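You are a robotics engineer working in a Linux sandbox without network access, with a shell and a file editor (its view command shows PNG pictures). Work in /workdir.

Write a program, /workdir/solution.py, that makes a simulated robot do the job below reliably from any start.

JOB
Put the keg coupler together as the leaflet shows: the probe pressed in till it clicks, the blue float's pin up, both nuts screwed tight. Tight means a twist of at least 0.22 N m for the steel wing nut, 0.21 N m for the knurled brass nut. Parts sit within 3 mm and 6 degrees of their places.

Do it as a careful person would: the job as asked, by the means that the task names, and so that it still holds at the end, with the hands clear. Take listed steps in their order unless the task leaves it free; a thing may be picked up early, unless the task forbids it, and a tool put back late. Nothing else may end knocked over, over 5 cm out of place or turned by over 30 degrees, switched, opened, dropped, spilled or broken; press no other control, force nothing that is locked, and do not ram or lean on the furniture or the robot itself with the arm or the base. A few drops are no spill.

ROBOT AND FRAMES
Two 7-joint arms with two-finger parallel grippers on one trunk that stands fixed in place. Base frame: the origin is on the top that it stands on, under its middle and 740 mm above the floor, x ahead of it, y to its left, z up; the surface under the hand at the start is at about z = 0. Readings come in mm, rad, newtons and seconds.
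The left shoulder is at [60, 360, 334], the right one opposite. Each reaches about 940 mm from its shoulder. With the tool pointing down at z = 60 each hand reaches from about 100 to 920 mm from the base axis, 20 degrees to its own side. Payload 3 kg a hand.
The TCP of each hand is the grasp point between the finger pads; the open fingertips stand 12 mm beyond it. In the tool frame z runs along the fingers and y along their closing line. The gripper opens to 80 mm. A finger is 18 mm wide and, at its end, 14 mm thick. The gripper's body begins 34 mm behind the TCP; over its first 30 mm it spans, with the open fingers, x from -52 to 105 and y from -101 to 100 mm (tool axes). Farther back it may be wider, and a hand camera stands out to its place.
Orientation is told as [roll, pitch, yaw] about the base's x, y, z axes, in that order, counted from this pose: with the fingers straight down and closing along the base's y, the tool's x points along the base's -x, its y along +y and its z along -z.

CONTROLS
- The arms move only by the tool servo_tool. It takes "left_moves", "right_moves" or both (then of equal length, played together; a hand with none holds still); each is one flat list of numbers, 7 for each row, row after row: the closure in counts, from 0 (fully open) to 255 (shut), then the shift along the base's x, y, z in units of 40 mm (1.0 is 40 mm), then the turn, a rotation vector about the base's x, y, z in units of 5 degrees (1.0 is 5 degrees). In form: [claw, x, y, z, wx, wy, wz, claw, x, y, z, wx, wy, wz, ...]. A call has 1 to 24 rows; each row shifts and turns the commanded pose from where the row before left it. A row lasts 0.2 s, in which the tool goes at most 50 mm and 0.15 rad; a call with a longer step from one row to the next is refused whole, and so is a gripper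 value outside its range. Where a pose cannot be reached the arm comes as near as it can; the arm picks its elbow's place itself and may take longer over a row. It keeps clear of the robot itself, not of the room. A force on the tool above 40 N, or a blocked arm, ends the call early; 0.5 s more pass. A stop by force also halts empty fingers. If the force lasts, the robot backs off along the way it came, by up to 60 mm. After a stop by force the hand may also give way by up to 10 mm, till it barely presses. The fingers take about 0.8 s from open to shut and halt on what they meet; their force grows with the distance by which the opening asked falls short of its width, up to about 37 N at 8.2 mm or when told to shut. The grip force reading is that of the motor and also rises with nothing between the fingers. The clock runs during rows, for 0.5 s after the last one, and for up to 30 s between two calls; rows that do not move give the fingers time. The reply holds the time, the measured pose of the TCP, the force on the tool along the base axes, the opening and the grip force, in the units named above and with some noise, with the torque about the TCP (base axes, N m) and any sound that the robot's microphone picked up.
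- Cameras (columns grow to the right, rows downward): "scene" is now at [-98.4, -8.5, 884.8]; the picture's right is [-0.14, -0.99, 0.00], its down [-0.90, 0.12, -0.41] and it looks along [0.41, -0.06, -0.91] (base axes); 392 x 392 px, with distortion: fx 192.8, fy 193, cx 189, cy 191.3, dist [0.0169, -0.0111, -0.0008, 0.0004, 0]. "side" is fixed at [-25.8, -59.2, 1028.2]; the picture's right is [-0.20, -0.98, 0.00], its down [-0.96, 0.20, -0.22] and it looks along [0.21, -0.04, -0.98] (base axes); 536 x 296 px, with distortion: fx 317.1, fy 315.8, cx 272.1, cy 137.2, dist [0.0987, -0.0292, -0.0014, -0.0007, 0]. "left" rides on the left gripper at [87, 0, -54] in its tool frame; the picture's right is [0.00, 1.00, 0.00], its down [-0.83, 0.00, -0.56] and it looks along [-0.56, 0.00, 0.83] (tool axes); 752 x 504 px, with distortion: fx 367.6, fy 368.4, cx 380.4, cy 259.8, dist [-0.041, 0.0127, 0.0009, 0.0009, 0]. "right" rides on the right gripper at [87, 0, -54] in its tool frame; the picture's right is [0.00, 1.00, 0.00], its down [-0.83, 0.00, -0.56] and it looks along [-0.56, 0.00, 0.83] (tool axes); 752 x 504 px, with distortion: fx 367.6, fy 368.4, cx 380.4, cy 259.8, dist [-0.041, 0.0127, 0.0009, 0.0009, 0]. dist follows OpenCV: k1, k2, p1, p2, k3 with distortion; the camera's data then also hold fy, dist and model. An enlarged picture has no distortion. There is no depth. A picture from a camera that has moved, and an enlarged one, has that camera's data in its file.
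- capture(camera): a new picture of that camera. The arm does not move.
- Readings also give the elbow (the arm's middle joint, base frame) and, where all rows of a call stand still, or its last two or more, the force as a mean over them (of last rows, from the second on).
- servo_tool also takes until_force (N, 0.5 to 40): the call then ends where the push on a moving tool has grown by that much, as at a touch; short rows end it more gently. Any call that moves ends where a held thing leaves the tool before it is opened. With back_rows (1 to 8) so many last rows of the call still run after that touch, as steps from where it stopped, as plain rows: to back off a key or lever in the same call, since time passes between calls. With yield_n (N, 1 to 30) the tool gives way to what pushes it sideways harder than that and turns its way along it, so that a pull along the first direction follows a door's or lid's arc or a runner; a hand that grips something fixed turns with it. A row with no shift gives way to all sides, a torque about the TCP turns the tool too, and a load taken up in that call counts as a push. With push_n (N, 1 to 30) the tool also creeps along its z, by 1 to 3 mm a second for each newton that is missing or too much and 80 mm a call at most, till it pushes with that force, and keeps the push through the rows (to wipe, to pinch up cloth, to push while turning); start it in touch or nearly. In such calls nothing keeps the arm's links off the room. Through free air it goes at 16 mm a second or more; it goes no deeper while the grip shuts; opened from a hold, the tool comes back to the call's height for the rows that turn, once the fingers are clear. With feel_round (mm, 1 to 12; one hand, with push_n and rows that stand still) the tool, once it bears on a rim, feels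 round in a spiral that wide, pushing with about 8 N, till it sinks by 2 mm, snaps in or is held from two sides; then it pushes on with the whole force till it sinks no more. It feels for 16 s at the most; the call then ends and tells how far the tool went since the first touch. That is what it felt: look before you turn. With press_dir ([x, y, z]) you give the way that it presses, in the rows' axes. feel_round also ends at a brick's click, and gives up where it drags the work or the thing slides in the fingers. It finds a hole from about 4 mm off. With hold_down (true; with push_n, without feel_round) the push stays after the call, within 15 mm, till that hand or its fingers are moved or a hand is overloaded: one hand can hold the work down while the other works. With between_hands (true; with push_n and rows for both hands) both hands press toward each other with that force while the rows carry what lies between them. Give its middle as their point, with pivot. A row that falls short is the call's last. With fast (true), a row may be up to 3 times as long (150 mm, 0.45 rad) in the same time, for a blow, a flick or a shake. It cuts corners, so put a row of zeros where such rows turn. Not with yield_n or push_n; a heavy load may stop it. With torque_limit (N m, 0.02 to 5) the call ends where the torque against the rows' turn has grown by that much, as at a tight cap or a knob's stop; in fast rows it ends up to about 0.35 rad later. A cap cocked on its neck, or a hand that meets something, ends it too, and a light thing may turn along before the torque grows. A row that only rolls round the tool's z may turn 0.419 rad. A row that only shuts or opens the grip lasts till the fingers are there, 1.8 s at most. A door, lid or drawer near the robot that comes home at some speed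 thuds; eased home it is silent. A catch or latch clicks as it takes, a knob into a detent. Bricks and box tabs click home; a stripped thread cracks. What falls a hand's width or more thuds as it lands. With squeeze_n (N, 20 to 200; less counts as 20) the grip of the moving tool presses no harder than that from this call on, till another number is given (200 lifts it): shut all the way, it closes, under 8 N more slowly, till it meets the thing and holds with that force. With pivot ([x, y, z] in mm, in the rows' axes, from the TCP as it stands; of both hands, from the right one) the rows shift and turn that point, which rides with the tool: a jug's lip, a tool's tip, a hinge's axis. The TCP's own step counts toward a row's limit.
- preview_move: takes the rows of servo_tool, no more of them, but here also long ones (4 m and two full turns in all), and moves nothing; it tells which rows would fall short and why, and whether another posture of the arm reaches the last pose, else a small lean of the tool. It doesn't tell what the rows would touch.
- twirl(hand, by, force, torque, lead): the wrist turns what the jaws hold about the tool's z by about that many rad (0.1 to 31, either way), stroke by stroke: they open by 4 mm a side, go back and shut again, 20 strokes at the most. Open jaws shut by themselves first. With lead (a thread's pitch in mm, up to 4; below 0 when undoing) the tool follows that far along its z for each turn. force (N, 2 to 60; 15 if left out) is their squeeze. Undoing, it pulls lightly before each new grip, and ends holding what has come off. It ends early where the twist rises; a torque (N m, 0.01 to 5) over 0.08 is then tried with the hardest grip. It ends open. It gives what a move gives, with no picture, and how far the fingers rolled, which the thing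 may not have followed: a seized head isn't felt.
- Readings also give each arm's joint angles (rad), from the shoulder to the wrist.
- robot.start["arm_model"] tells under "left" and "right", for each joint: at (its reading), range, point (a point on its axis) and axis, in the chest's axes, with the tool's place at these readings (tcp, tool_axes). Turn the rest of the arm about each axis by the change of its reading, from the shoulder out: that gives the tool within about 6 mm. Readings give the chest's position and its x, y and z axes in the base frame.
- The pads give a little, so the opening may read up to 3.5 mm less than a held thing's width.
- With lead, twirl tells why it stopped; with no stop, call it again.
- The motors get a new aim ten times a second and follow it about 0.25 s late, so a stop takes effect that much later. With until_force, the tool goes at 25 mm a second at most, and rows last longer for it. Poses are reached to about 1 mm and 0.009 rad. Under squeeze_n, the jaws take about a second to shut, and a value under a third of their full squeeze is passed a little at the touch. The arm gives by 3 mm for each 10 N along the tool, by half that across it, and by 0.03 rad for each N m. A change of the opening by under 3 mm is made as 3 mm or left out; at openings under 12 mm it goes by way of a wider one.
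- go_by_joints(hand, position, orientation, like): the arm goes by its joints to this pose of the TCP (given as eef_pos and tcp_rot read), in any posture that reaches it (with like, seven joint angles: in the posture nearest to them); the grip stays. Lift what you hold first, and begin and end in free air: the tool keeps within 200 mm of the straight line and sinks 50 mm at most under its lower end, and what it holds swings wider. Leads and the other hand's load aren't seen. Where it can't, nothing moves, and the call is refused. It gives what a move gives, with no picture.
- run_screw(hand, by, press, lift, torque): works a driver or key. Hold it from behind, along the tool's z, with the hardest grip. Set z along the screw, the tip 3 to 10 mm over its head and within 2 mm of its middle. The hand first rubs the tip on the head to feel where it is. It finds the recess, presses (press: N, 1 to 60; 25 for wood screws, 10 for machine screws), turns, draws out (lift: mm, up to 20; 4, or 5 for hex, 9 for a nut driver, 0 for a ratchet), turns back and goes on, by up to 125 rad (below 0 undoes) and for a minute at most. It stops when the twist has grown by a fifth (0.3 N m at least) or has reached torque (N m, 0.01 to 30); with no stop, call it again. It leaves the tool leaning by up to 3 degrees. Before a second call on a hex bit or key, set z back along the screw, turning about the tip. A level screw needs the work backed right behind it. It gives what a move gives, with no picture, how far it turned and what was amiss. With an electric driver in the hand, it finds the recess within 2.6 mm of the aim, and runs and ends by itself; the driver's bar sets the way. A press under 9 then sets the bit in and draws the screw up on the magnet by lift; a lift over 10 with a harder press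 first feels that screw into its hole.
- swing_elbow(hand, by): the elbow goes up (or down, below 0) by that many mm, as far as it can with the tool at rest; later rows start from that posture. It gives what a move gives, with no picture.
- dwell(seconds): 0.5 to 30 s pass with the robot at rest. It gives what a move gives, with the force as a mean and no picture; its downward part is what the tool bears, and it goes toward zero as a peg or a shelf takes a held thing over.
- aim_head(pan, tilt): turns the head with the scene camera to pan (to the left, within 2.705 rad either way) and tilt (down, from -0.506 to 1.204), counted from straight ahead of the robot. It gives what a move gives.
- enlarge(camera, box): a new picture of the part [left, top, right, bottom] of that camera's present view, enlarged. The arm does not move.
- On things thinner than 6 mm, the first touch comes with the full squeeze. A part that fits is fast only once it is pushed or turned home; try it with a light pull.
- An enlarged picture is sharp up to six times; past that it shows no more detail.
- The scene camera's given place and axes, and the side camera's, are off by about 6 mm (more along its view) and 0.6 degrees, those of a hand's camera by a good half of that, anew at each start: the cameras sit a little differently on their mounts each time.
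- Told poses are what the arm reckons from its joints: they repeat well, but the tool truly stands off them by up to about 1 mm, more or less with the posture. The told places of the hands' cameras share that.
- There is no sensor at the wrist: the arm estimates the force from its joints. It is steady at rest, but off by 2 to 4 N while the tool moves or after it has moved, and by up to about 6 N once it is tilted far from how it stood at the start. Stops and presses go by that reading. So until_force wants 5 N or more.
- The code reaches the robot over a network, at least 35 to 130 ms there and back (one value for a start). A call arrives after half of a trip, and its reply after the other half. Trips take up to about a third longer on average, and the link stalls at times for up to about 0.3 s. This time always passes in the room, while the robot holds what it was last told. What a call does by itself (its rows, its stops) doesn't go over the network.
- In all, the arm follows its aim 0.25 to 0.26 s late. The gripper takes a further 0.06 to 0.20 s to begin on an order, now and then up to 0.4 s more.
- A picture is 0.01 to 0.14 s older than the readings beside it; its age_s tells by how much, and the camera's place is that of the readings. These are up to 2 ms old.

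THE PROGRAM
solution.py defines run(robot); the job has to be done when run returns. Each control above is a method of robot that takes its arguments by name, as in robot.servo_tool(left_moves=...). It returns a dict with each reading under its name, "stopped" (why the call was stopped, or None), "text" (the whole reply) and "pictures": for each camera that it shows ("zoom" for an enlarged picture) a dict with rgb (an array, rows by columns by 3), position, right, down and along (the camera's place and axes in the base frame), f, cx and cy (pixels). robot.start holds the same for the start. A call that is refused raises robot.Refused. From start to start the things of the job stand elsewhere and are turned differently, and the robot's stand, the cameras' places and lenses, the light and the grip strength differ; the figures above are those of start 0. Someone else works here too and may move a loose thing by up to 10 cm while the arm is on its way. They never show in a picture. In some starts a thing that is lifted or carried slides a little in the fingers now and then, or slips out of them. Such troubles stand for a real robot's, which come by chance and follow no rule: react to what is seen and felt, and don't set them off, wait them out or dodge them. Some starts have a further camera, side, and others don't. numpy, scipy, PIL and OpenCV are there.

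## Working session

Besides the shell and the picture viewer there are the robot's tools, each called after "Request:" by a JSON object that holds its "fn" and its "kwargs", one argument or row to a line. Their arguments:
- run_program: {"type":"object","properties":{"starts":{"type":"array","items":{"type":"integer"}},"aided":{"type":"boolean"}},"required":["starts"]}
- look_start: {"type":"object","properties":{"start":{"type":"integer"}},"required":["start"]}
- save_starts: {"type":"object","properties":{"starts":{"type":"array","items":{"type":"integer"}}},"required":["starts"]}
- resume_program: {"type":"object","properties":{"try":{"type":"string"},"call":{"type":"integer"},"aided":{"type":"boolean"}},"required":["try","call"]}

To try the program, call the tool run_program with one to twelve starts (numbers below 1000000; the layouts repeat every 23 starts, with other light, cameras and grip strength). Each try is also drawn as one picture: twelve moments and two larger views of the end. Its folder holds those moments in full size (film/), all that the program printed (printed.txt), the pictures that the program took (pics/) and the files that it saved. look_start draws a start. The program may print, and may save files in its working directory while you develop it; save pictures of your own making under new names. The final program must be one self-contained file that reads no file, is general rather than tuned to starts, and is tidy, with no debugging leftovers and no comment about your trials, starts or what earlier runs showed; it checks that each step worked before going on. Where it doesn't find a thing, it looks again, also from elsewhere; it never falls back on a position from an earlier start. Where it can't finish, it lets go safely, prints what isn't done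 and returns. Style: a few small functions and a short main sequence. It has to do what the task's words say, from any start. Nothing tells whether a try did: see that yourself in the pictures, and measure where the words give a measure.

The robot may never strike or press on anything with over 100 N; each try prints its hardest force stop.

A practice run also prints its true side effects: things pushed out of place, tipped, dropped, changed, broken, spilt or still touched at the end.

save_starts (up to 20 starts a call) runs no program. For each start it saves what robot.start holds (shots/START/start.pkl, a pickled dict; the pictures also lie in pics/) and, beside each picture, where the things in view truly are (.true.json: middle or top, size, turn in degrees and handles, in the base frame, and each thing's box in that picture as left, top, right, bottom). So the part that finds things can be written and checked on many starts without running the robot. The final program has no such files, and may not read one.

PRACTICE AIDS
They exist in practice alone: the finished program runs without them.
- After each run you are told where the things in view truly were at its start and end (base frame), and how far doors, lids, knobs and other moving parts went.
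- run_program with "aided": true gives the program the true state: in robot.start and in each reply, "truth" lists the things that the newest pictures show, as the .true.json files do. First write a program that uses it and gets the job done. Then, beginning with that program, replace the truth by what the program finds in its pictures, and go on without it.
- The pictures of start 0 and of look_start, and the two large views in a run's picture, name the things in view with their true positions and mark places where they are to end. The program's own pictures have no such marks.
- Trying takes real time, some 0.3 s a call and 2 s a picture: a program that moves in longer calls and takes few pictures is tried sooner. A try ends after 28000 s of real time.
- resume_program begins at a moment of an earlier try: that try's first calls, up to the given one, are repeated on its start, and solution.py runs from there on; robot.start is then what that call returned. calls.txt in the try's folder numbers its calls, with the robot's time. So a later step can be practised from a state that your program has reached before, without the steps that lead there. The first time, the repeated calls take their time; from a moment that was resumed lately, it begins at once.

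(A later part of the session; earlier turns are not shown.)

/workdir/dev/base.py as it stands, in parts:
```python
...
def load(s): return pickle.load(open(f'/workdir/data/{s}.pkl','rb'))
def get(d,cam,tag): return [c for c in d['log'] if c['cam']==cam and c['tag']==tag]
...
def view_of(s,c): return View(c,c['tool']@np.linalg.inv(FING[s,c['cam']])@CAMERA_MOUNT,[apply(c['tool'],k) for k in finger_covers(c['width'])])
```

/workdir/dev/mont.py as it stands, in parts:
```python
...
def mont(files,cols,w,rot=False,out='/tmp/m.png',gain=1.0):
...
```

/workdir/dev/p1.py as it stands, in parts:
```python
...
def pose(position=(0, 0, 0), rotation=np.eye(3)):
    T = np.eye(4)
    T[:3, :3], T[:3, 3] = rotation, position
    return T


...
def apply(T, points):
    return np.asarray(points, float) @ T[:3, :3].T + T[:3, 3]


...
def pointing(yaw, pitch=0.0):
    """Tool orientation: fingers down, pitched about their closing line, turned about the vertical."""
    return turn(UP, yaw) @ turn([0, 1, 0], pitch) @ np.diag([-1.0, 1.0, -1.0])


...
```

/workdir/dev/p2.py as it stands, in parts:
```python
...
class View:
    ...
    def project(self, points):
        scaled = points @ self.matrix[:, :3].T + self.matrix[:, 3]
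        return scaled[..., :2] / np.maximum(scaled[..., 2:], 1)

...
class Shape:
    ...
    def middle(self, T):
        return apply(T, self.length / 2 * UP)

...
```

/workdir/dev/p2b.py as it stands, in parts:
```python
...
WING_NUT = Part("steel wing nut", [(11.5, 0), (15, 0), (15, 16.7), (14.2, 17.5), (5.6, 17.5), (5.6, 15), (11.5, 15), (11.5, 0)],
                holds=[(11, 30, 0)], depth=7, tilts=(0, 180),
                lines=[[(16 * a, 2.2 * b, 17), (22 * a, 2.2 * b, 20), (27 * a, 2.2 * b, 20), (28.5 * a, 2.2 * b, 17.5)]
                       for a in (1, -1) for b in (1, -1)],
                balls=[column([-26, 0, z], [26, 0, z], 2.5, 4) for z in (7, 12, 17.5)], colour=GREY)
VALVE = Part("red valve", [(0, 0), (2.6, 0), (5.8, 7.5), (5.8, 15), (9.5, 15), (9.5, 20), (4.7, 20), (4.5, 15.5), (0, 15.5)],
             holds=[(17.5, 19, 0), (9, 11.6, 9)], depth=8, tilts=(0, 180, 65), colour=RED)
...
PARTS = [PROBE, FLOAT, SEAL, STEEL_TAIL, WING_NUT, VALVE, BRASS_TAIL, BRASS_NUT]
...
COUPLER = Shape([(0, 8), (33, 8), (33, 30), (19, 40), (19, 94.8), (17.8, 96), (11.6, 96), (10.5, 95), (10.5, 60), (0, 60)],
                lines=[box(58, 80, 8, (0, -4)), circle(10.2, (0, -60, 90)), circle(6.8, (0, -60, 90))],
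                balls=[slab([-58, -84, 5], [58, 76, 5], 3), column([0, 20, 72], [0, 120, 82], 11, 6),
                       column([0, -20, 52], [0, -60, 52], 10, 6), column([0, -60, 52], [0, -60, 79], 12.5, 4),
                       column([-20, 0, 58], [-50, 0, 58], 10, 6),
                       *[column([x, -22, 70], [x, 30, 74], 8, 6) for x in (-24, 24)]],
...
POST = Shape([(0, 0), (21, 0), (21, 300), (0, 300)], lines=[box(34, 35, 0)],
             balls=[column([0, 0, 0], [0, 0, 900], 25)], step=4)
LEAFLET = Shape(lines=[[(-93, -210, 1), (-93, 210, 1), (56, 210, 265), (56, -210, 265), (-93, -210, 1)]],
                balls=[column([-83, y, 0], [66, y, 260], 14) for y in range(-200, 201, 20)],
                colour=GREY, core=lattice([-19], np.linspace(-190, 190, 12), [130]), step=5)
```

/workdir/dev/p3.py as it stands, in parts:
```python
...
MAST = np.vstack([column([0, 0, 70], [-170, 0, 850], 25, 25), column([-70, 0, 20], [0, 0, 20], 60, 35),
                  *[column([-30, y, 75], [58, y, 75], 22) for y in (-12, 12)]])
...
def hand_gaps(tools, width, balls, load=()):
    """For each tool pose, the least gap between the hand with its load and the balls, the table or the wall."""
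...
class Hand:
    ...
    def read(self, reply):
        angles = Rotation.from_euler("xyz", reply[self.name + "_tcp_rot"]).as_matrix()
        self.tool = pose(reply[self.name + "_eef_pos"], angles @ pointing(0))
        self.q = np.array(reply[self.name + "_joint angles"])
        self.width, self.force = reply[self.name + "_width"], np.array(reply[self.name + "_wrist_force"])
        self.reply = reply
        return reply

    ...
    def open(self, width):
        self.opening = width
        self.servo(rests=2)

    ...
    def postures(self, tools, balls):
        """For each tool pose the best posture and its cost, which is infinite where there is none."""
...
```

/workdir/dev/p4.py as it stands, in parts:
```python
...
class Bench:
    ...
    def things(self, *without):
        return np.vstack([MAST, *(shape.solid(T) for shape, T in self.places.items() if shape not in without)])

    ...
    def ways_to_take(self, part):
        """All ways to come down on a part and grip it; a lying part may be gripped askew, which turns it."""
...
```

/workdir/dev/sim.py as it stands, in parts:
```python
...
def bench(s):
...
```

```bash
cd /workdir/dev && cat p4.py x_log.py x1.py sim.py mk; cat /tmp/e.py
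```

```text
# ---------------------------------------------------------------- the bench

Way = namedtuple("Way", "cost tools width skew height thickness")
LEANS = {0: 0, 22: 3, 45: 2, 68: 4, 90: 2, 112: 12, 135: 11, 158: 12, 180: 14}   # degrees between fingers and part: cost
SPINS = [pose(rotation=turn(UP, degrees)) for degrees in range(0, 360, 15)]


def aimed(point, distance, rotation):
    """The tool pose from which the camera looks at a point."""
    camera = pose(rotation=rotation) @ CAMERA_MOUNT
    return pose(point - camera[:3, 2] * distance - camera[:3, 3], rotation)


class Bench:
    """Both hands, and where the things are."""

    def __init__(self, robot):
        self.robot, self.hands = robot, [Hand(robot, "left"), Hand(robot, "right")]
        self.places, self.fitted = {}, []

    def other(self, hand):
        return self.hands[hand is self.hands[0]]

    def things(self, *without):
        return np.vstack([MAST, *(shape.solid(T) for shape, T in self.places.items() if shape not in without)])

    def plan(self, hands, ways, *without):
        """Of these ways the best that one of the hands can go: the cost, hand, way and first posture."""
        things, ways, best = self.things(*without), sorted(ways, key=lambda way: way.cost), (np.inf, None, None, None)
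        balls = np.vstack([things, *(hand.foot for hand in self.hands)])
        for batch in (ways[k:k + 40] for k in range(0, len(ways), 40)):
            batch = [way for way in batch if way.cost + 4 < best[0] and hand_gaps(way.tools[-1:], way.width, balls) > 0.5]
            for hand in hands if batch else ():
                gaps = np.array([hand_gaps(way.tools, way.width, balls) for way in batch])
                tools, room = np.array([way.tools for way in batch]), np.vstack([things, self.other(hand).foot])
                first, costs = hand.postures(tools[:, 0], room)
                costs += [way.cost for way in batch] + np.maximum(25 - gaps[:, 0], 0) / 5
                costs += np.interp(gaps.min(1), [0.5, 1, 3, 6, 15], [99, 12, 5, 2, 0])
                for later in tools[:, 1:].transpose(1, 0, 2, 3):
                    q, reached = hand.chain.inverse(later, first, 12)
                    costs += np.where(reached & (hand.chain.link_gaps(q, room) > 3), hand.chain.strain(q) / 4, np.inf)
                if costs.min() < min(best[0], 99):
                    best = costs.min(), hand, batch[costs.argmin()], first[costs.argmin()]
        return best

    def go(self, hand, target, posture=None):
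        balls = np.vstack([self.things(), self.other(hand).body()])
        if posture is None:
            (posture,), (cost,) = hand.postures(target[None], balls)
            if cost == np.inf:
                raise Trouble("the %s arm has no posture for a pose" % hand.name)
        hand.travel(target, posture, balls)

    def park(self, hand):
        self.go(hand, pose([260, 360 * hand.side, 460], pointing(-45 * hand.side)))

    def prepare(self):
        for hand in self.hands:
            x, y, z = hand.tool[:3, 3]
            if x > 500 and y * hand.side > 50:
                hand.servo(shifted(hand.tool, [0, 70 * hand.side, max(0, 340 - z)]))
            hand.servo(pose([330, hand.tool[1, 3], 370], pointing(0)), step=45)

    def survey(self):
        """Looks over the table with both hands and finds all things that are not fitted yet."""
        for hand in self.hands:
            self.go(hand, pose([330, 170 * hand.side, 370], pointing(0)))
        pictures = [(hand, hand.tool, hand.picture()) for hand in self.hands]
        for hand in self.hands:
            self.go(hand, aimed([260, 150 * hand.side, 0], 420, pointing(0, 34)))
            if hand.mount is CAMERA_MOUNT:
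                hand.calibrate()
        views = [View(picture, tool @ hand.mount, [apply(tool, cover) for cover in finger_covers(80)])
                 for hand, tool, picture in pictures] + [hand.look() for hand in self.hands]
        self.find_fixtures(Overview(views, (-20, -430), (760, 400), 2.5))
        overview = Overview(views, (-20, -430), (620, 400))
        for part in PARTS:
            if part not in self.fitted:
                self.find_part(part, overview)

    def find_fixtures(self, overview):
        def best(shape, yaws, free=True):
            guesses = overview.guesses(shape, [pose(rotation=turn(UP, yaw)) for yaw in yaws], 5, free)
            fits = [fit(shape, T, overview.views, np.diag([5, 5, 0.5, 0, 0, 0.1]), 4) for T in guesses]
            return max(fits, key=lambda found: found[1])[0]

        self.places[LEAFLET] = best(LEAFLET, np.arange(-24, 25, 1.5))
        if COUPLER not in self.places:
            self.places[COUPLER] = best(COUPLER, range(0, 360, 4))
            self.places[POST] = best(POST, [0], overview.outside(self.places[LEAFLET], 999, 215))
        self.places[HOLDERS[0]] = best(HOLDERS[0], range(0, 180, 4))
        self.places[HOLDERS[1]] = best(HOLDERS[1], range(0, 180, 4), overview.outside(self.places[HOLDERS[0]], 95, 45))

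    def guesses(self, part, overview):
        """Groups of poses at which a part may be, the likeliest group first."""
        places = self.places
        if part.socket:
            yield [places[holder] @ pose([x, 0, part.socket]) for holder in HOLDERS for x in (-50, 0, 50)]
        free = overview.outside(places[LEAFLET], 105, 215) & overview.outside(places[POST], 42, 42)
        free &= overview.outside(places[COUPLER], *((40, 125) if part.colour is GREY else (30, 30)))
        for holder in HOLDERS:
            free &= overview.outside(places[holder], 78, 28)
        for tilt in part.tilts:
            yield overview.guesses(part, part.resting(tilt), 3, free)
        rest = part.resting(part.tilts[0])[0]
        yield [places[COUPLER] @ shifted(rest, p) for p in lattice([-60, -30, 30, 60], np.arange(-75, 76, 30), [0])]

    def floor(self, point):
        """The height of what a thing rests on at this point: the coupler's plate or the table."""
        return 8.0 * (np.abs(apply(np.linalg.inv(self.places[COUPLER]), point)[:2] - [0, -4]) < [58, 80]).all()

    def find_part(self, part, overview):
        self.places.pop(part, None)
        span = 6 + part.length / 7
        for guesses in self.guesses(part, overview):
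            found = [locate(part, shifted(T, self.floor(part.middle(T)) * UP), overview.views, span) for T in guesses]
            for T, rough in sorted(found, key=lambda found: -found[1])[:2]:
                shown = [view.shows(apply(T, part.core)).mean() - np.linalg.norm(view.eye - T[:3, 3]) / 1000
                         for view in overview.views[-2:]]
                view = self.hands[np.argmax(shown)].look(part.middle(T), part.length / 2 + part.radius + span)
                T, score = locate(part, T, [view], span / 2)
                self.note("find", part, T, rough, score)
                if score > 0.4:
                    self.places[part] = T
                    return

    def ways_to_take(self, part):
        """All ways to come down on a part and grip it; a lying part may be gripped askew, which turns it."""
        T, ways = self.places[part], []
        skews = [0] if abs(T[2, 2]) > 0.95 else [0, 15, -15, 30, -30]
        for (height, width, cost), (lean, lean_cost), side in product(part.holds, LEANS.items(), (1, -1)):
            grip = pose(part.depth * UP, turn([0, 1, 0], 180 - side * lean)) @ pose(-height * UP)
            if (side < 0 and lean % 180 == 0) or box_gaps(hand_boxes(width + 3), part.solid(grip)) <= 0:
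                continue
            for skew, spin in product(skews, SPINS[::1 if part.round else 12]):
                tool = turned(T, skew, apply(T, height * UP)) @ spin @ np.linalg.inv(grip)
                if tool[2, 2] > -0.4 or abs(tool[2, 1]) > 0.3:
                    continue
                for spare in (14, 7):
                    opening = width + spare + 0.5 * abs(skew)
                    tips = apply(tool, lattice([-7.5, 7.5], np.array([-1, 1]) * (opening / 2 + 12), [12]))
                    rise = max(self.floor(tool[:3, 3]) + 1.5 - tips[:, 2].min(), 0)
                    if rise < 7:
                        total = cost + lean_cost + abs(skew) / 6 + 14 / spare + rise / 2 + 6 * abs(tool[2, 1]) + 3 * (1 + tool[2, 2])
                        tools = [shifted(tool, rise * UP) @ pose(-back * UP) for back in (55, 25, 0)]
                        ways.append(Way(total + 0.3 * RANDOM.random(), tools, opening, skew, height, width))
        return ways

    def ways_to_put(self, grip, seats, width, rise):
        tools = [seat @ spin @ np.linalg.inv(grip) for seat in seats for spin in SPINS]
        return [Way(0, [shifted(tool, up * UP) for up in (rise, rise / 2, 0)], width, 0, 0, 0) for tool in tools]

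    def examine(self, hand, shape, T, radius, freedom):
        """A shape's pose as seen from where the hand is and, where there is room, from there with the wrist turned."""
        start, point = hand.tool, shape.middle(T)
        views, balls = [hand.look(point, radius)], np.vstack([self.things(), hand.foot])
        for degrees in np.array([70, -70, 45, -45]) * -np.sign(hand.q[6] + 1e-6):
            sweep = [start @ pose(rotation=turn(UP, part * degrees)) for part in (0.3, 0.7, 1)]
            if abs(hand.q[6] + np.radians(degrees)) < hand.chain.high[6] and hand_gaps(sweep, hand.width, balls, hand.load).min() > 8:
                hand.servo(sweep[-1], rests=1)
                views.append(hand.look(point, radius))
                hand.servo(start, rests=1)
                break
        return views


import pickle,time,os
np.set_printoptions(precision=2,suppress=True,linewidth=200)
LOG=[]
_picture=Hand.picture
def picture(self,box=None):
    c=_picture(self,box)
    LOG.append(dict(c,cam=self.name,box=box,tool=self.tool.copy(),width=self.width,mount=self.mount.copy()))
    return c
Hand.picture=picture
def note(self,*a):
    f=lambda v: v.name if isinstance(v,Part) else (f'{v[:3,3].round(2)}{v[:3,2].round(3)}' if isinstance(v,np.ndarray) and v.shape==(4,4) else (round(float(v),2) if isinstance(v,(float,np.floating)) else v))
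    s=' '.join(str(f(v)) for v in a)
    open('notes.txt','a').write('[%d] %s\n'%(len(LOG),s))
    NOTES.append((len(LOG),[v.name if isinstance(v,Part) else v for v in a]))
NOTES=[]
Bench.note=note
NAMES={v:k for k,v in list(globals().items()) if isinstance(v,Shape)}; NAMES.update({HOLDERS[0]:'H0',HOLDERS[1]:'H1'})
def dump(b):
    pickle.dump(dict(log=LOG,lens={h.name:dict(h.lens,rgb=0) for h in b.hands},notes=NOTES,places={NAMES[k]:v for k,v in b.places.items()},mounts=[h.mount for h in b.hands],truth=b.robot.start.get('truth')),open('log.pkl','wb'))
SH={v:k for k,v in NAMES.items()}
def restore(b,run):
    d=pickle.load(open(f'/workdir/runs/{run}/log.pkl','rb'))
    b.places={SH[k]:v for k,v in d['places'].items()}
    for h,m in zip(b.hands,d['mounts']): h.mount=m; h.opening=h.width; h.lens=d['lens'][h.name] if 'lens' in d else [c for c in d['log'] if c['cam']==h.name and c['box'] is None][0]
def rd(b,h,tag):
    r=h.reply; n=h.name
    b.note(tag,h.tool,'w',h.width,'F',r[n+'_wrist_force'],'M',np.round(r[n+'_moment'],3).tolist(),'g',r[n+'_grip_force'],r['stopped'],[l for l in r['text'].split('\n') if 'ound' in l or 'icro' in l or 'lick' in l or 'mean' in l])
def tr(h,name):
    return [(t['centre'],t['tilt'],t['yaw']) for t in h.reply.get('truth') or [] if name in t['name']]

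_fit=fit
def fit(shape,T,views,freedom,reach=1.5):
    T,share=_fit(shape,T,views,freedom,reach)
    for v in views:
        if hasattr(v,'entry') and shape in NAMES: v.entry.setdefault('fits',[]).append((NAMES[shape],T))
    return T,share
_look=Hand.look
def look(self,*a,**k):
    v=_look(self,*a,**k); v.entry=LOG[-1]; return v
Hand.look=look
_route=Hand.route
def route(self,goal,balls):
    t=time.time(); r=_route(self,goal,balls)
    if len(r)>1: note(None,'route',self.name,len(r),time.time()-t)
    return r
Hand.route=route
def run(robot):
    b=Bench(robot); restore(b,'011_start5'); L,R=b.hands
    try:
        b.park(L)
        g=PROBE.grips[4]
        c,tool,w,q=b.plan_take(R,PROBE,g); b.note('plan',c,tool,w,q)
        b.go(R,shifted(tool,55*UP),q); R.open(w); rd(b,R,'hover')
        T=b.places[PROBE]
        vs=b.examine(R,PROBE,T,50,None)
        for v in ([vs[0]],vs[1:],vs):
            T2,sh=fit(PROBE,T,v,np.diag([3,3,3,.05,.05,.1]),3); b.note('fit',T2,sh)
        tool=T2@np.linalg.inv(T)@tool; b.places[PROBE]=T2
        R.servo(shifted(tool,20*UP)); R.servo(tool,step=5,until_force=10); rd(b,R,'down')
        R.open(0); rd(b,R,'closed'); print(R.reply['text'])
        G=np.linalg.inv(R.tool)@T2; b.note('grip',G)
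        R.servo(shifted(R.tool,80*UP),rests=2); rd(b,R,'lifted')
        v=R.look(apply(R.tool@G,50*UP),50); T3,sh=fit(PROBE,R.tool@G,[v],np.diag([3,3,3,.05,.05,.1]),2); G=np.linalg.inv(R.tool)@T3; b.note('grip',G,sh)
        del b.places[PROBE]
        R.load=np.array([[apply(G,PROBE.balls[:,:3]).min(0),apply(G,PROBE.balls[:,:3]).max(0)]])
        seat=b.places[COUPLER]@pose(55*UP)
        c,tool,q=b.plan_put(R,PROBE,G,seat,70); b.note('plan',c,tool,q)
        b.go(R,shifted(tool,70*UP),q); R.servo(rests=2); rd(b,R,'above')
        R.look()
        v=R.look(apply(R.tool@G,50*UP),50); T3,sh=fit(PROBE,R.tool@G,[v],np.diag([3,3,3,.05,.05,.1]),2); G2=np.linalg.inv(R.tool)@T3; b.note('grip',G2,sh)
        b.go(L,aimed(apply(b.places[COUPLER],110*UP),250,pointing(-60,-10))) if 0 else None
        R.servo(shifted(tool,45*UP),rests=2); rd(b,R,'entry')
        for up in (35,25,15,5,-5,-13):
            R.servo(shifted(tool,up*UP),step=5,rests=2,until_force=10); rd(b,R,'in %d'%up)
            if R.reply['stopped']: break
        R.look()
        R.open(36); rd(b,R,'open')
        R.servo(R.tool@pose(-50*UP),rests=1); R.look(); R.look(apply(b.places[COUPLER],120*UP),40)
        print(tr(R,'probe'))
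    finally: dump(b)
# offline stand-in robot for planning tests
exec(open('/workdir/dev/base.py').read()); exec(open('/workdir/dev/p4.py').read())
PO=pickle.load(open('/workdir/data/poses.pkl','rb'))
class FakeRobot:
    def __init__(s,k):
        import os
        s.start=pickle.load(open(f'/workdir/shots/{k}/start.pkl','rb'))
def bench(s):
    b=Bench(FakeRobot(s)); pl=pickle.load(open(f'/workdir/data/places{s}.pkl','rb')); tr=load(s)['truth']
    t=tr['leaflet']
    b.places={COUPLER:pl['coupler'],POST:pl['post'],LEAFLET:pose([*t['centre'][:2],0],turn(UP,t['yaw']+90)),HOLDERS[0]:pl['h0'],HOLDERS[1]:pl['h1']}
    for p,n in zip(PARTS,['steel probe','blue check float','black seal','steel hose tail','steel wing nut','red gas valve','brass hose tail','knurled brass nut']):
        t=tr[n]; T=PO.get((s,n),pl.get(n))
        if T is None or abs(T[2,2])>0.95:
            T=pose(t['centre'],turn(UP,t['yaw'])@turn([1,0,0],180*(t['tilt']>120)))@pose(-(10 if p is WING_NUT else p.length/2)*UP)
        b.places[p]=T
    return b
#!/bin/sh
cd /workdir/dev; cat p1.py p2.py p2b.py p3.py p4.py "$@" > /workdir/solution.py; python3 -m pyflakes /workdir/solution.py 2>/dev/null; python3 -m py_compile /workdir/solution.py
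exec(open('/workdir/dev/sim.py').read())
for s in map(int,sys.argv[1:]):
    b=bench(s); out=[]; t=time.time()
    for h in b.hands:
        h.tool=pose([260, 360 * h.side, 460], pointing(-45 * h.side)); h.q=h.postures(h.tool[None],MAST)[0][0]
    for p,z,y in zip(PARTS,(40,100,124,124,117,75,92,82),(0,0,0,0,0,-60,-60,-60)):
        c,h,w,q=b.plan(b.hands,b.ways_to_take(p))
        if h is None: out.append(p.name.split()[-1]+' NONE')
        else:
            lean=np.degrees(np.arccos(-w.tools[-1][:3,2]@b.places[p][:3,2]))
            gap=hand_gaps(w.tools,w.width,b.things(p)).min()
            if c>9 or p is PROBE: out.append('%s %.0f %s h%d l%d s%d w%d g%d'%(p.name.split()[-1],c,h.name[0],w.height,lean,w.skew,w.width-w.thickness,gap))
        b.places[p]=b.places[COUPLER]@pose([0,y,z])
    print(s,round(time.time()-t),' | '.join(out),flush=True)
```

```bash
cd /workdir && ls; ls runs; ls start0/pics; ls runs/014_start5 runs/014_start5/pics; cat dev/show.py; cat dev/base.py
```

```text
__pycache__
data
dev
pics
runs
shots
solution.py
start0
002_start1
004_start0
005_start0
006_start0
007_start0
008_start0
008_start9
009_start1
009_start10
009_start11
009_start12
009_start2
009_start3
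009_start4
009_start5
009_start6
009_start7
009_start8
010_start13
010_start14
010_start15
010_start16
010_start17
010_start18
010_start19
010_start20
010_start21
010_start22
011_start5
012_start5
013_start5
014_start5
000_left.json
000_left.png
000_right.json
000_right.png
000_scene.json
000_scene.png
000_side.json
000_side.png
runs/014_start5:
calls.txt
film
film.png
log.pkl
notes.txt
pics
printed.txt
solution.py

runs/014_start5/pics:
038_zoom.json
038_zoom.png
045_zoom.json
045_zoom.png
048_zoom.json
048_zoom.png
055_zoom.json
055_zoom.png
# show.py run idx...  : montage of logged pictures with noted poses
exec(open('/workdir/dev/base.py').read())
import glob
run=glob.glob('/workdir/runs/%s*'%sys.argv[1])[0]; d=pickle.load(open(run+'/log.pkl','rb'))
def V(c): return View(c,c['tool']@c['mount'],[apply(c['tool'],k) for k in finger_covers(c['width'])])
idx=[int(a) for a in sys.argv[2:]] or range(len(d['log']))
ims=[]
for i in idx:
    c=d['log'][i]; items=[(globals()[n],T) for n,T in c.get('fits',[])[-3:]]
    ims.append(draw(V(c),items,1.2,text=str(i)))
mont(ims,min(len(ims),3 if len(ims)<=9 else 4),660 if len(ims)<=9 else 495)
import pickle,time,sys,numpy as np
sys.path.insert(0,'/workdir/dev')
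from mont import mont
exec(''.join(open('/workdir/dev/'+f).read() for f in ('p1.py','p2.py','p2b.py','p3.py')))
np.set_printoptions(precision=2,suppress=True,linewidth=200)
def told(c):
    return pose(c['position'],Rotation.from_matrix(np.stack([c['right'],c['down'],c['along']],1)).as_matrix())
def load(s): return pickle.load(open(f'/workdir/data/{s}.pkl','rb'))
def get(d,cam,tag): return [c for c in d['log'] if c['cam']==cam and c['tag']==tag]
def draw(view,items,gain=1.0,scale=1,rot=True,text=None):
    im=np.clip((np.exp(view.logs)-20)[...,::-1]*gain,0,255).astype(np.uint8).copy()
    if scale!=1: im=cv2.resize(im,None,fx=scale,fy=scale,interpolation=cv2.INTER_CUBIC)
    for k,(sh,T) in enumerate(items):
        for u,v in (view.project(sh.outline(T,view.eye)[0])+0.5)*scale-0.5:
            cv2.circle(im,(int(u*16),int(v*16)),14,[(0,255,0),(255,0,255),(255,255,0),(0,255,255)][k%4],-1,cv2.LINE_AA,4)
    if rot: im=im[::-1,::-1].copy()
    if text: cv2.putText(im,text,(5,22),0,0.7,(0,255,255),2)
    return im

FING=pickle.load(open('/workdir/data/fing.pkl','rb'))[1]
def view_of(s,c): return View(c,c['tool']@np.linalg.inv(FING[s,c['cam']])@CAMERA_MOUNT,[apply(c['tool'],k) for k in finger_covers(c['width'])])
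```

View /workdir/start0/pics/000_left.png

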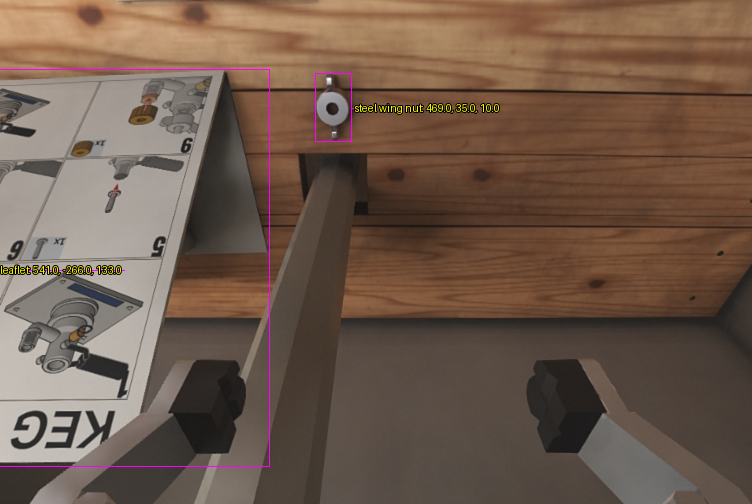

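```bash
cd /workdir/dev && cat > /tmp/l.py <<'E'
exec(open('/workdir/dev/sim.py').read())
for s in range(23):
    b=bench(s); C=b.places[COUPLER]
    print('%2d C%d'%(s,C[0,3]),' | '.join('%s %d,%d,%d t%d'%(p.name.split()[-1][:3],*p.middle(b.places[p]),np.degrees(np.arccos(np.clip(b.places[p][2,2],-1,1)))) for p in PARTS))
E
OMP_NUM_THREADS=1 python3 /tmp/l.py; ls /workdir/pics | head -30; ls /workdir/shots/5 /workdir/shots/5/pics
```

```text
 0 C329 pro 268,-114,21 t86 | flo 150,154,13 t0 | sea 263,147,28 t0 | tai 236,-261,43 t0 | nut 469,35,8 t0 | val 136,-187,10 t0 | tai 228,-310,39 t0 | nut 238,-128,10 t0
 1 C330 pro 150,244,14 t86 | flo 332,271,13 t0 | sea 132,81,28 t0 | tai 195,-144,43 t0 | nut 335,188,8 t0 | val 353,-316,10 t0 | tai 179,-191,39 t0 | nut 378,100,10 t0
 2 C329 pro 428,38,13 t86 | flo 428,92,13 t0 | sea 281,136,28 t0 | tai 247,-264,43 t0 | nut 431,206,8 t0 | val 235,-46,10 t179 | tai 274,-307,39 t0 | nut 365,-238,10 t0
 3 C330 pro 249,311,13 t86 | flo 214,-26,13 t0 | sea 276,131,28 t0 | tai 285,-307,43 t0 | nut 448,21,8 t0 | val 222,40,10 t0 | tai 262,-352,39 t0 | nut 159,-262,10 t0
 4 C379 pro 214,-23,13 t86 | flo 484,56,13 t0 | sea 317,180,28 t0 | tai 335,-237,43 t0 | nut 318,79,8 t0 | val 437,-204,10 t0 | tai 313,-282,39 t0 | nut 433,-276,10 t0
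 5 C329 pro 199,45,13 t86 | flo 313,250,13 t0 | sea 216,144,28 t0 | tai 314,-280,43 t0 | nut 476,119,8 t0 | val 178,-29,10 t0 | tai 322,-329,39 t0 | nut 450,-256,10 t0
 6 C329 pro 244,-37,15 t87 | flo 188,222,13 t0 | sea 144,8,28 t0 | tai 120,-137,43 t0 | nut 347,138,8 t0 | val 361,-3,18 t0 | tai 144,-181,39 t0 | nut 387,57,10 t0
 7 C330 pro 367,108,13 t85 | flo 185,-125,13 t0 | sea 169,92,28 t0 | tai 301,-280,43 t0 | nut 266,109,8 t0 | val 249,-154,10 t0 | tai 326,-323,39 t0 | nut 443,-70,10 t0
 8 C330 pro 386,103,14 t86 | flo 137,36,13 t0 | sea 199,127,28 t0 | tai 359,-299,43 t0 | nut 433,-77,8 t0 | val 378,-9,18 t0 | tai 383,-343,39 t0 | nut 201,-109,10 t0
 9 C379 pro 111,184,13 t86 | flo 437,80,13 t0 | sea 233,118,28 t0 | tai 244,-240,43 t0 | nut 469,244,8 t0 | val 244,27,10 t0 | tai 217,-282,39 t0 | nut 408,-190,10 t0
10 C329 pro 246,-62,15 t87 | flo 348,229,13 t0 | sea 291,112,28 t0 | tai 313,-246,43 t0 | nut 158,106,8 t0 | val 164,-267,10 t0 | tai 322,-295,39 t0 | nut 399,-222,10 t0
11 C330 pro 82,133,13 t86 | flo 219,52,5 t89 | sea 191,103,28 t0 | tai 154,-195,43 t0 | nut 335,181,8 t0 | val 179,0,10 t0 | tai 160,-245,39 t0 | nut 334,-250,10 t0
12 C330 pro 141,-14,13 t86 | flo 199,74,13 t0 | sea 279,110,28 t0 | tai 352,-313,43 t0 | nut 409,201,8 t0 | val 419,-5,10 t0 | tai 344,-362,39 t0 | nut 197,-57,10 t0
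13 C380 pro 188,-87,13 t85 | flo 331,213,13 t0 | sea 447,182,28 t0 | tai 349,-314,43 t0 | nut 282,256,8 t0 | val 254,62,10 t0 | tai 365,-361,39 t0 | nut 261,-88,10 t0
14 C330 pro 392,139,13 t86 | flo 317,307,13 t0 | sea 248,139,28 t0 | tai 214,-195,43 t0 | nut 208,39,8 t0 | val 331,-323,10 t0 | tai 234,-241,39 t0 | nut 360,-256,10 t0
15 C330 pro 333,219,13 t85 | flo 381,113,13 t0 | sea 232,186,28 t0 | tai 286,-316,43 t0 | nut 163,35,8 t0 | val 397,-267,10 t0 | tai 296,-365,39 t0 | nut 406,-130,10 t0
16 C329 pro 259,88,12 t86 | flo 178,237,13 t0 | sea 293,184,28 t0 | tai 200,-247,43 t0 | nut 165,138,8 t0 | val 298,-241,10 t0 | tai 212,-296,39 t0 | nut 437,-40,10 t0
17 C328 pro 174,204,12 t85 | flo 164,169,13 t0 | sea 259,183,28 t0 | tai 130,-150,43 t0 | nut 235,-193,8 t0 | val 290,-235,10 t0 | tai 143,-199,39 t0 | nut 337,-273,10 t0
18 C330 pro 435,87,12 t86 | flo 143,155,13 t0 | sea 211,151,28 t0 | tai 291,-301,43 t0 | nut 20,155,8 t0 | val 374,-235,10 t0 | tai 296,-350,39 t0 | nut 190,-89,10 t0
19 C330 pro 343,125,13 t86 | flo 231,-108,13 t0 | sea 127,10,28 t0 | tai 161,-210,43 t0 | nut 428,-24,8 t0 | val 206,60,10 t0 | tai 154,-260,39 t0 | nut 212,-41,10 t0
20 C329 pro 379,91,14 t86 | flo 153,214,13 t0 | sea 261,118,28 t0 | tai 165,-224,43 t0 | nut 143,27,8 t0 | val 368,-182,10 t0 | tai 164,-274,39 t0 | nut 233,-168,10 t0
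21 C329 pro 388,46,14 t86 | flo 166,213,13 t0 | sea 134,62,28 t0 | tai 295,-271,43 t0 | nut 220,-61,8 t0 | val 381,-250,10 t0 | tai 282,-320,39 t0 | nut 110,-51,10 t0
22 C379 pro 470,-74,13 t86 | flo 224,226,13 t0 | sea 268,50,28 t0 | tai 205,-163,43 t0 | nut 417,252,8 t0 | val 367,-170,10 t0 | tai 228,-207,39 t0 | nut 509,29,10 t0
/workdir/shots/5:
pics
start.pkl

/workdir/shots/5/pics:
000_left.json
000_left.png
000_left.true.json
000_right.json
000_right.png
000_right.true.json
000_scene.json
000_scene.png
000_scene.true.json
000_side.json
000_side.png
000_side.true.json
```

View /workdir/runs/014_start5/film.png

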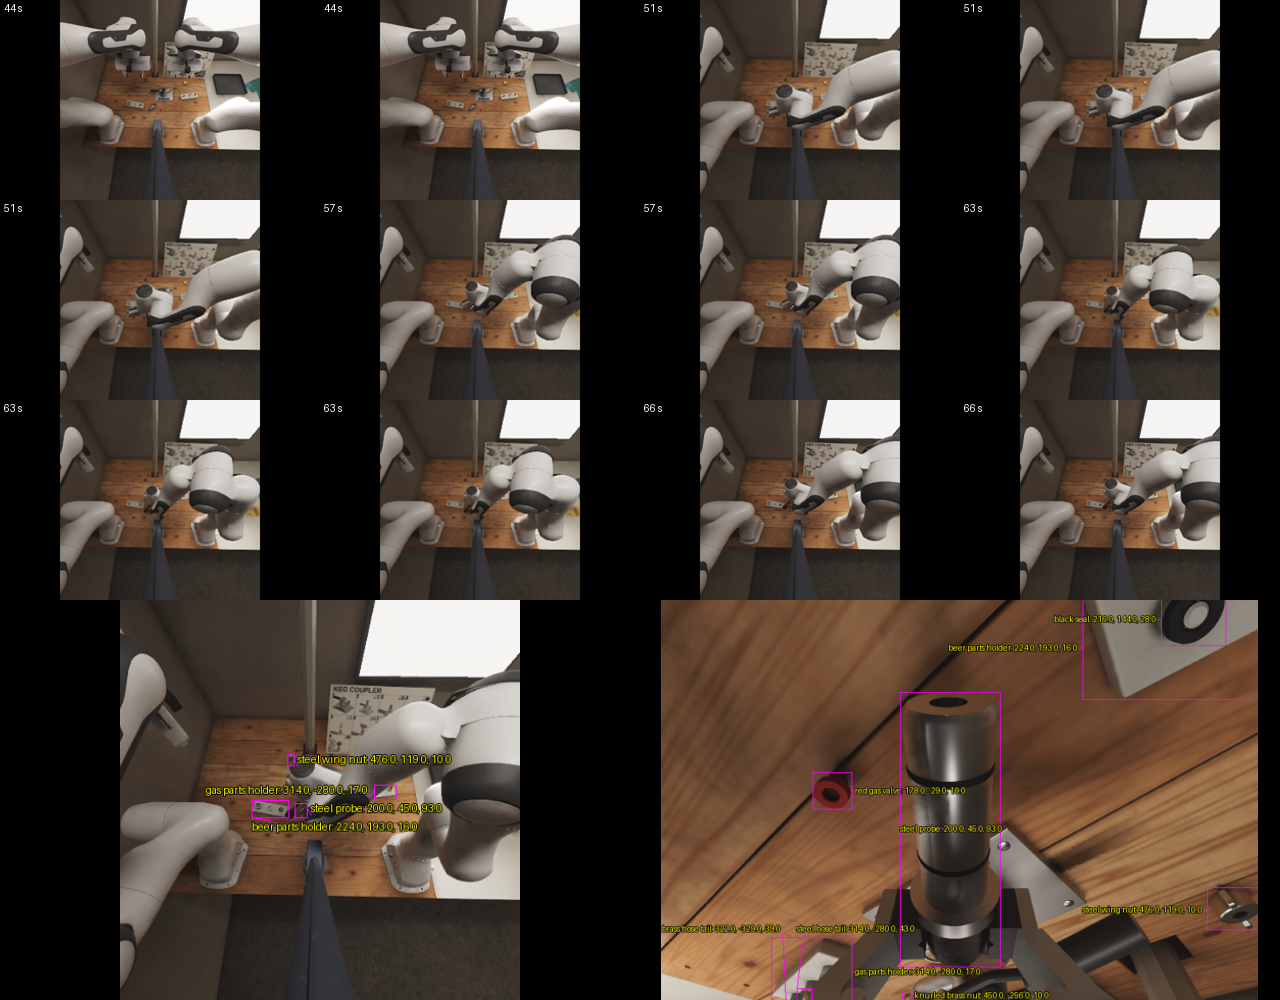

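```bash
cd /workdir/dev && cat > /tmp/n.py <<'E'
exec(open('/workdir/dev/sim.py').read())
for s,p in ((0,WING_NUT),(3,WING_NUT),(8,WING_NUT),(6,VALVE),(8,VALVE)):
    b=bench(s)
    for h in b.hands:
        h.tool=pose([260, 360 * h.side, 460], pointing(-45 * h.side)); h.q=h.postures(h.tool[None],MAST)[0][0]
    T=b.places[p]; print(s,p.name,T[:3,3],np.degrees(np.arctan2(T[1,0],T[0,0])).round(),b.places[POST][:2,3],b.places[LEAFLET][:2,3])
    ways=b.ways_to_take(p); th=b.things(p)
    g=np.array([hand_gaps(w.tools,w.width,th).min() for w in ways])
    for k in np.argsort(-g)[:5]:
        w=ways[k]; lean=np.degrees(np.arccos(np.clip(-w.tools[-1][2,2],-1,1)))
        cs=[h.postures(np.array(w.tools),th)[1] for h in b.hands]
        print('   gap %.1f lean %d w %d h %d'%(g[k],lean,w.width,w.height),w.tools[-1][:3,1],w.tools[-1][:3,0],cs)
E
OMP_NUM_THREADS=1 python3 /tmp/n.py
```

```text
0 steel wing nut [469.  35.   0.] -178.0 [549.22  30.46] [ 541. -266.]
   gap -11.0 lean 45 w 44 h 11 [ 0.03 -1.    0.  ] [0.71 0.02 0.71] [array([inf, inf, inf]), array([inf, inf, inf])]
   gap -11.0 lean 45 w 37 h 11 [ 0.03 -1.    0.  ] [0.71 0.02 0.71] [array([inf, inf, inf]), array([inf, inf, inf])]
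   gap -11.0 lean 21 w 44 h 11 [-0.03  1.    0.  ] [-0.93 -0.03 -0.37] [array([2.18, 1.97, 2.06]), array([1.79, 1.94, 2.28])]
   gap -11.0 lean 21 w 37 h 11 [-0.03  1.    0.  ] [-0.93 -0.03 -0.37] [array([2.18, 1.97, 2.06]), array([1.79, 1.94, 2.28])]
   gap -13.7 lean 0 w 37 h 11 [-0.03  1.    0.  ] [-1.   -0.03  0.  ] [array([2.96, 3.05, 3.19]), array([2.93, 2.94, 2.97])]
3 steel wing nut [448.  21.   0.] -137.0 [548.51  29.97] [ 564. -250.]
   gap -6.3 lean 22 w 37 h 11 [ 0.68 -0.73  0.  ] [0.68 0.63 0.37] [array([0.72, 1.75, 2.3 ]), array([1.84, 2.85, 3.39])]
   gap -6.3 lean 22 w 44 h 11 [ 0.68 -0.73  0.  ] [0.68 0.63 0.37] [array([0.72, 1.75, 2.3 ]), array([1.84, 2.85, 3.39])]
   gap -8.0 lean 21 w 44 h 11 [-0.68  0.73  0.  ] [-0.68 -0.63 -0.37] [array([1.86, 2.7 , 3.19]), array([1.65, 2.66, 3.21])]
   gap -8.0 lean 21 w 37 h 11 [-0.68  0.73  0.  ] [-0.68 -0.63 -0.37] [array([1.86, 2.7 , 3.19]), array([1.65, 2.66, 3.21])]
   gap -11.0 lean 45 w 44 h 11 [ 0.68 -0.73  0.  ] [0.52 0.48 0.71] [array([inf, inf, inf]), array([inf, inf, inf])]
8 steel wing nut [433. -77.   0.] -12.0 [549.49  28.41] [ 593. -257.]
   gap -0.6 lean 22 w 37 h 11 [0.21 0.98 0.  ] [-0.91  0.19  0.37] [array([4.28, 2.72, 2.11]), array([1.  , 1.29, 1.54])]
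   gap -0.6 lean 22 w 44 h 11 [0.21 0.98 0.  ] [-0.91  0.19  0.37] [array([4.28, 2.72, 2.11]), array([1.  , 1.29, 1.54])]
   gap -3.5 lean 0 w 37 h 11 [-0.21 -0.98  0.  ] [ 0.98 -0.21  0.  ] [array([0.73, 0.75, 1.13]), array([0.76, 0.94, 1.49])]
   gap -3.5 lean 0 w 44 h 11 [-0.21 -0.98  0.  ] [ 0.98 -0.21  0.  ] [array([0.73, 0.75, 1.13]), array([0.76, 0.94, 1.49])]
   gap -8.0 lean 0 w 44 h 11 [0.21 0.98 0.  ] [-0.98  0.21  0.  ] [array([0.68, 0.69, 1.12]), array([0.82, 1.04, 1.57])]
6 red valve [361.  -3.   8.] -11.0 [549.35  31.17] [ 566. -248.]
   gap -8.0 lean 0 w 33 h 17 [0.19 0.98 0.  ] [-0.98  0.19  0.  ] [array([0.67, 1.96,  inf]), array([0.7 , 1.98,  inf])]
   gap -8.0 lean 0 w 26 h 17 [0.19 0.98 0.  ] [-0.98  0.19  0.  ] [array([0.67, 1.96,  inf]), array([0.7 , 1.98,  inf])]
   gap -8.0 lean 0 w 33 h 17 [-0.07  1.    0.  ] [-1.   -0.07  0.  ] [array([0.71, 2.  ,  inf]), array([0.65, 1.95,  inf])]
   gap -8.0 lean 0 w 26 h 17 [-0.07  1.    0.  ] [-1.   -0.07  0.  ] [array([0.71, 2.  ,  inf]), array([0.65, 1.95,  inf])]
   gap -8.0 lean 22 w 33 h 17 [0.19 0.98 0.  ] [-0.91  0.18  0.37] [array([0.6 , 0.89, 2.46]), array([0.62, 0.92, 2.5 ])]
8 red valve [378.  -9.   8.] -157.0 [549.49  28.41] [ 593. -257.]
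   gap -4.2 lean 0 w 26 h 17 [-0.14  0.99  0.  ] [-0.99 -0.14  0.  ] [array([0.7 , 1.74, 3.25]), array([0.66, 1.75, 3.27])]
   gap -4.2 lean 0 w 33 h 17 [-0.14  0.99  0.  ] [-0.99 -0.14  0.  ] [array([0.7 , 1.74, 3.25]), array([0.66, 1.75, 3.27])]
   gap -7.7 lean 0 w 33 h 17 [ 0.14 -0.99  0.  ] [0.99 0.14 0.  ] [array([0.62, 1.6 , 3.11]), array([0.66, 1.7 , 3.19])]
   gap -7.7 lean 0 w 26 h 17 [ 0.14 -0.99  0.  ] [0.99 0.14 0.  ] [array([0.62, 1.6 , 3.11]), array([0.66, 1.7 , 3.19])]
   gap -8.0 lean 0 w 33 h 17 [0.12 0.99 0.  ] [-0.99  0.12  0.  ] [array([0.66, 1.7 , 3.23]), array([0.7 , 1.79, 3.32])]
```

```bash
cd /workdir/dev && cat > /tmp/v.py <<'E'
exec(open('/workdir/dev/sim.py').read())
ims=[]
for s in (6,8):
    d=load(s); b=bench(s)
    print([(c['cam'],c['tag']) for c in d['log']][:60])
    for c in d['log']:
        if c['cam'] in('left','right') and 'coupler' in c['tag']:
            ims.append(c['rgb'][::-1,::-1,::-1].copy())
print(len(ims))
mont(ims[:6],3,660)
E
OMP_NUM_THREADS=1 python3 /tmp/v.py
```

```text
[('left', 'ahead'), ('right', 'ahead'), ('left', 'down'), ('left', 'fl'), ('left', 'fr'), ('right', 'down'), ('right', 'fl'), ('right', 'fr'), ('left', 'cal'), ('left', 'cal'), ('left', 'cal'), ('left', 'fm'), ('right', 'cal'), ('right', 'cal'), ('right', 'cal'), ('right', 'fm')]
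[('left', 'ahead'), ('right', 'ahead'), ('left', 'down'), ('left', 'fl'), ('left', 'fr'), ('right', 'down'), ('right', 'fl'), ('right', 'fr'), ('left', 'cal'), ('left', 'cal'), ('left', 'cal'), ('left', 'fm'), ('right', 'cal'), ('right', 'cal'), ('right', 'cal'), ('right', 'fm')]
0Traceback (most recent call last):
  File "/tmp/v.py", line 10, in <module>
    mont(ims[:6],3,660)
    ~~~~^^^^^^^^^^^^^^^
  File "/workdir/dev/mont.py", line 11, in mont
    h=max(i.shape[0] for i in ims)
ValueError: max() iterable argument is empty
```

```bash
cd /workdir/dev && cat > /tmp/v.py <<'E'
exec(open('/workdir/dev/sim.py').read())
ims=[]
for s in (6,8):
    d=load(s); b=bench(s)
    for cam,tag in (('left','down'),('left','ahead'),('right','down')):
        c=get(d,cam,tag)[0]; v=view_of(s,c); u=v.project(apply(b.places[COUPLER],[0,20,40])).astype(int)
        im=c['rgb'][...,::-1]; x0,y0=max(u[0]-110,0),max(u[1]-90,0)
        ims.append(cv2.resize(im[y0:y0+180,x0:x0+220][::-1,::-1],None,fx=3,fy=3,interpolation=cv2.INTER_CUBIC))
mont(ims[:6],3,660)
E
OMP_NUM_THREADS=1 python3 /tmp/v.py; ls /workdir/runs/00[4-8]*/pics | head -80
```

```text
/workdir/runs/004_start0/pics:
000_left.json
000_left.png
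000_right.json
000_right.png
000_scene.json
000_scene.png
000_side.json
000_side.png
002_right.json
002_right.png
003_zoom.json
003_zoom.png
004_zoom.json
004_zoom.png
005_zoom.json
005_zoom.png
006_zoom.json
006_zoom.png
007_zoom.json
007_zoom.png

/workdir/runs/005_start0/pics:
000_left.json
000_left.png
000_right.json
000_right.png
000_scene.json
000_scene.png
000_side.json
000_side.png
002_right.json
002_right.png
003_zoom.json
003_zoom.png
004_zoom.json
004_zoom.png
005_zoom.json
005_zoom.png
006_zoom.json
006_zoom.png
007_zoom.json
007_zoom.png
008_zoom.json
008_zoom.png
009_zoom.json
009_zoom.png
010_zoom.json
010_zoom.png
011_zoom.json
011_zoom.png
012_zoom.json
012_zoom.png
013_zoom.json
013_zoom.png
014_zoom.json
014_zoom.png
019_left.json
019_left.png
020_zoom.json
020_zoom.png
022_left.json
022_left.png
024_zoom.json
024_zoom.png
026_left.json
026_left.png
027_zoom.json
027_zoom.png
029_zoom.json
029_zoom.png
030_zoom.json
030_zoom.png
031_zoom.json
031_zoom.png
035_left.json
035_left.png
036_zoom.json
036_zoom.png
```

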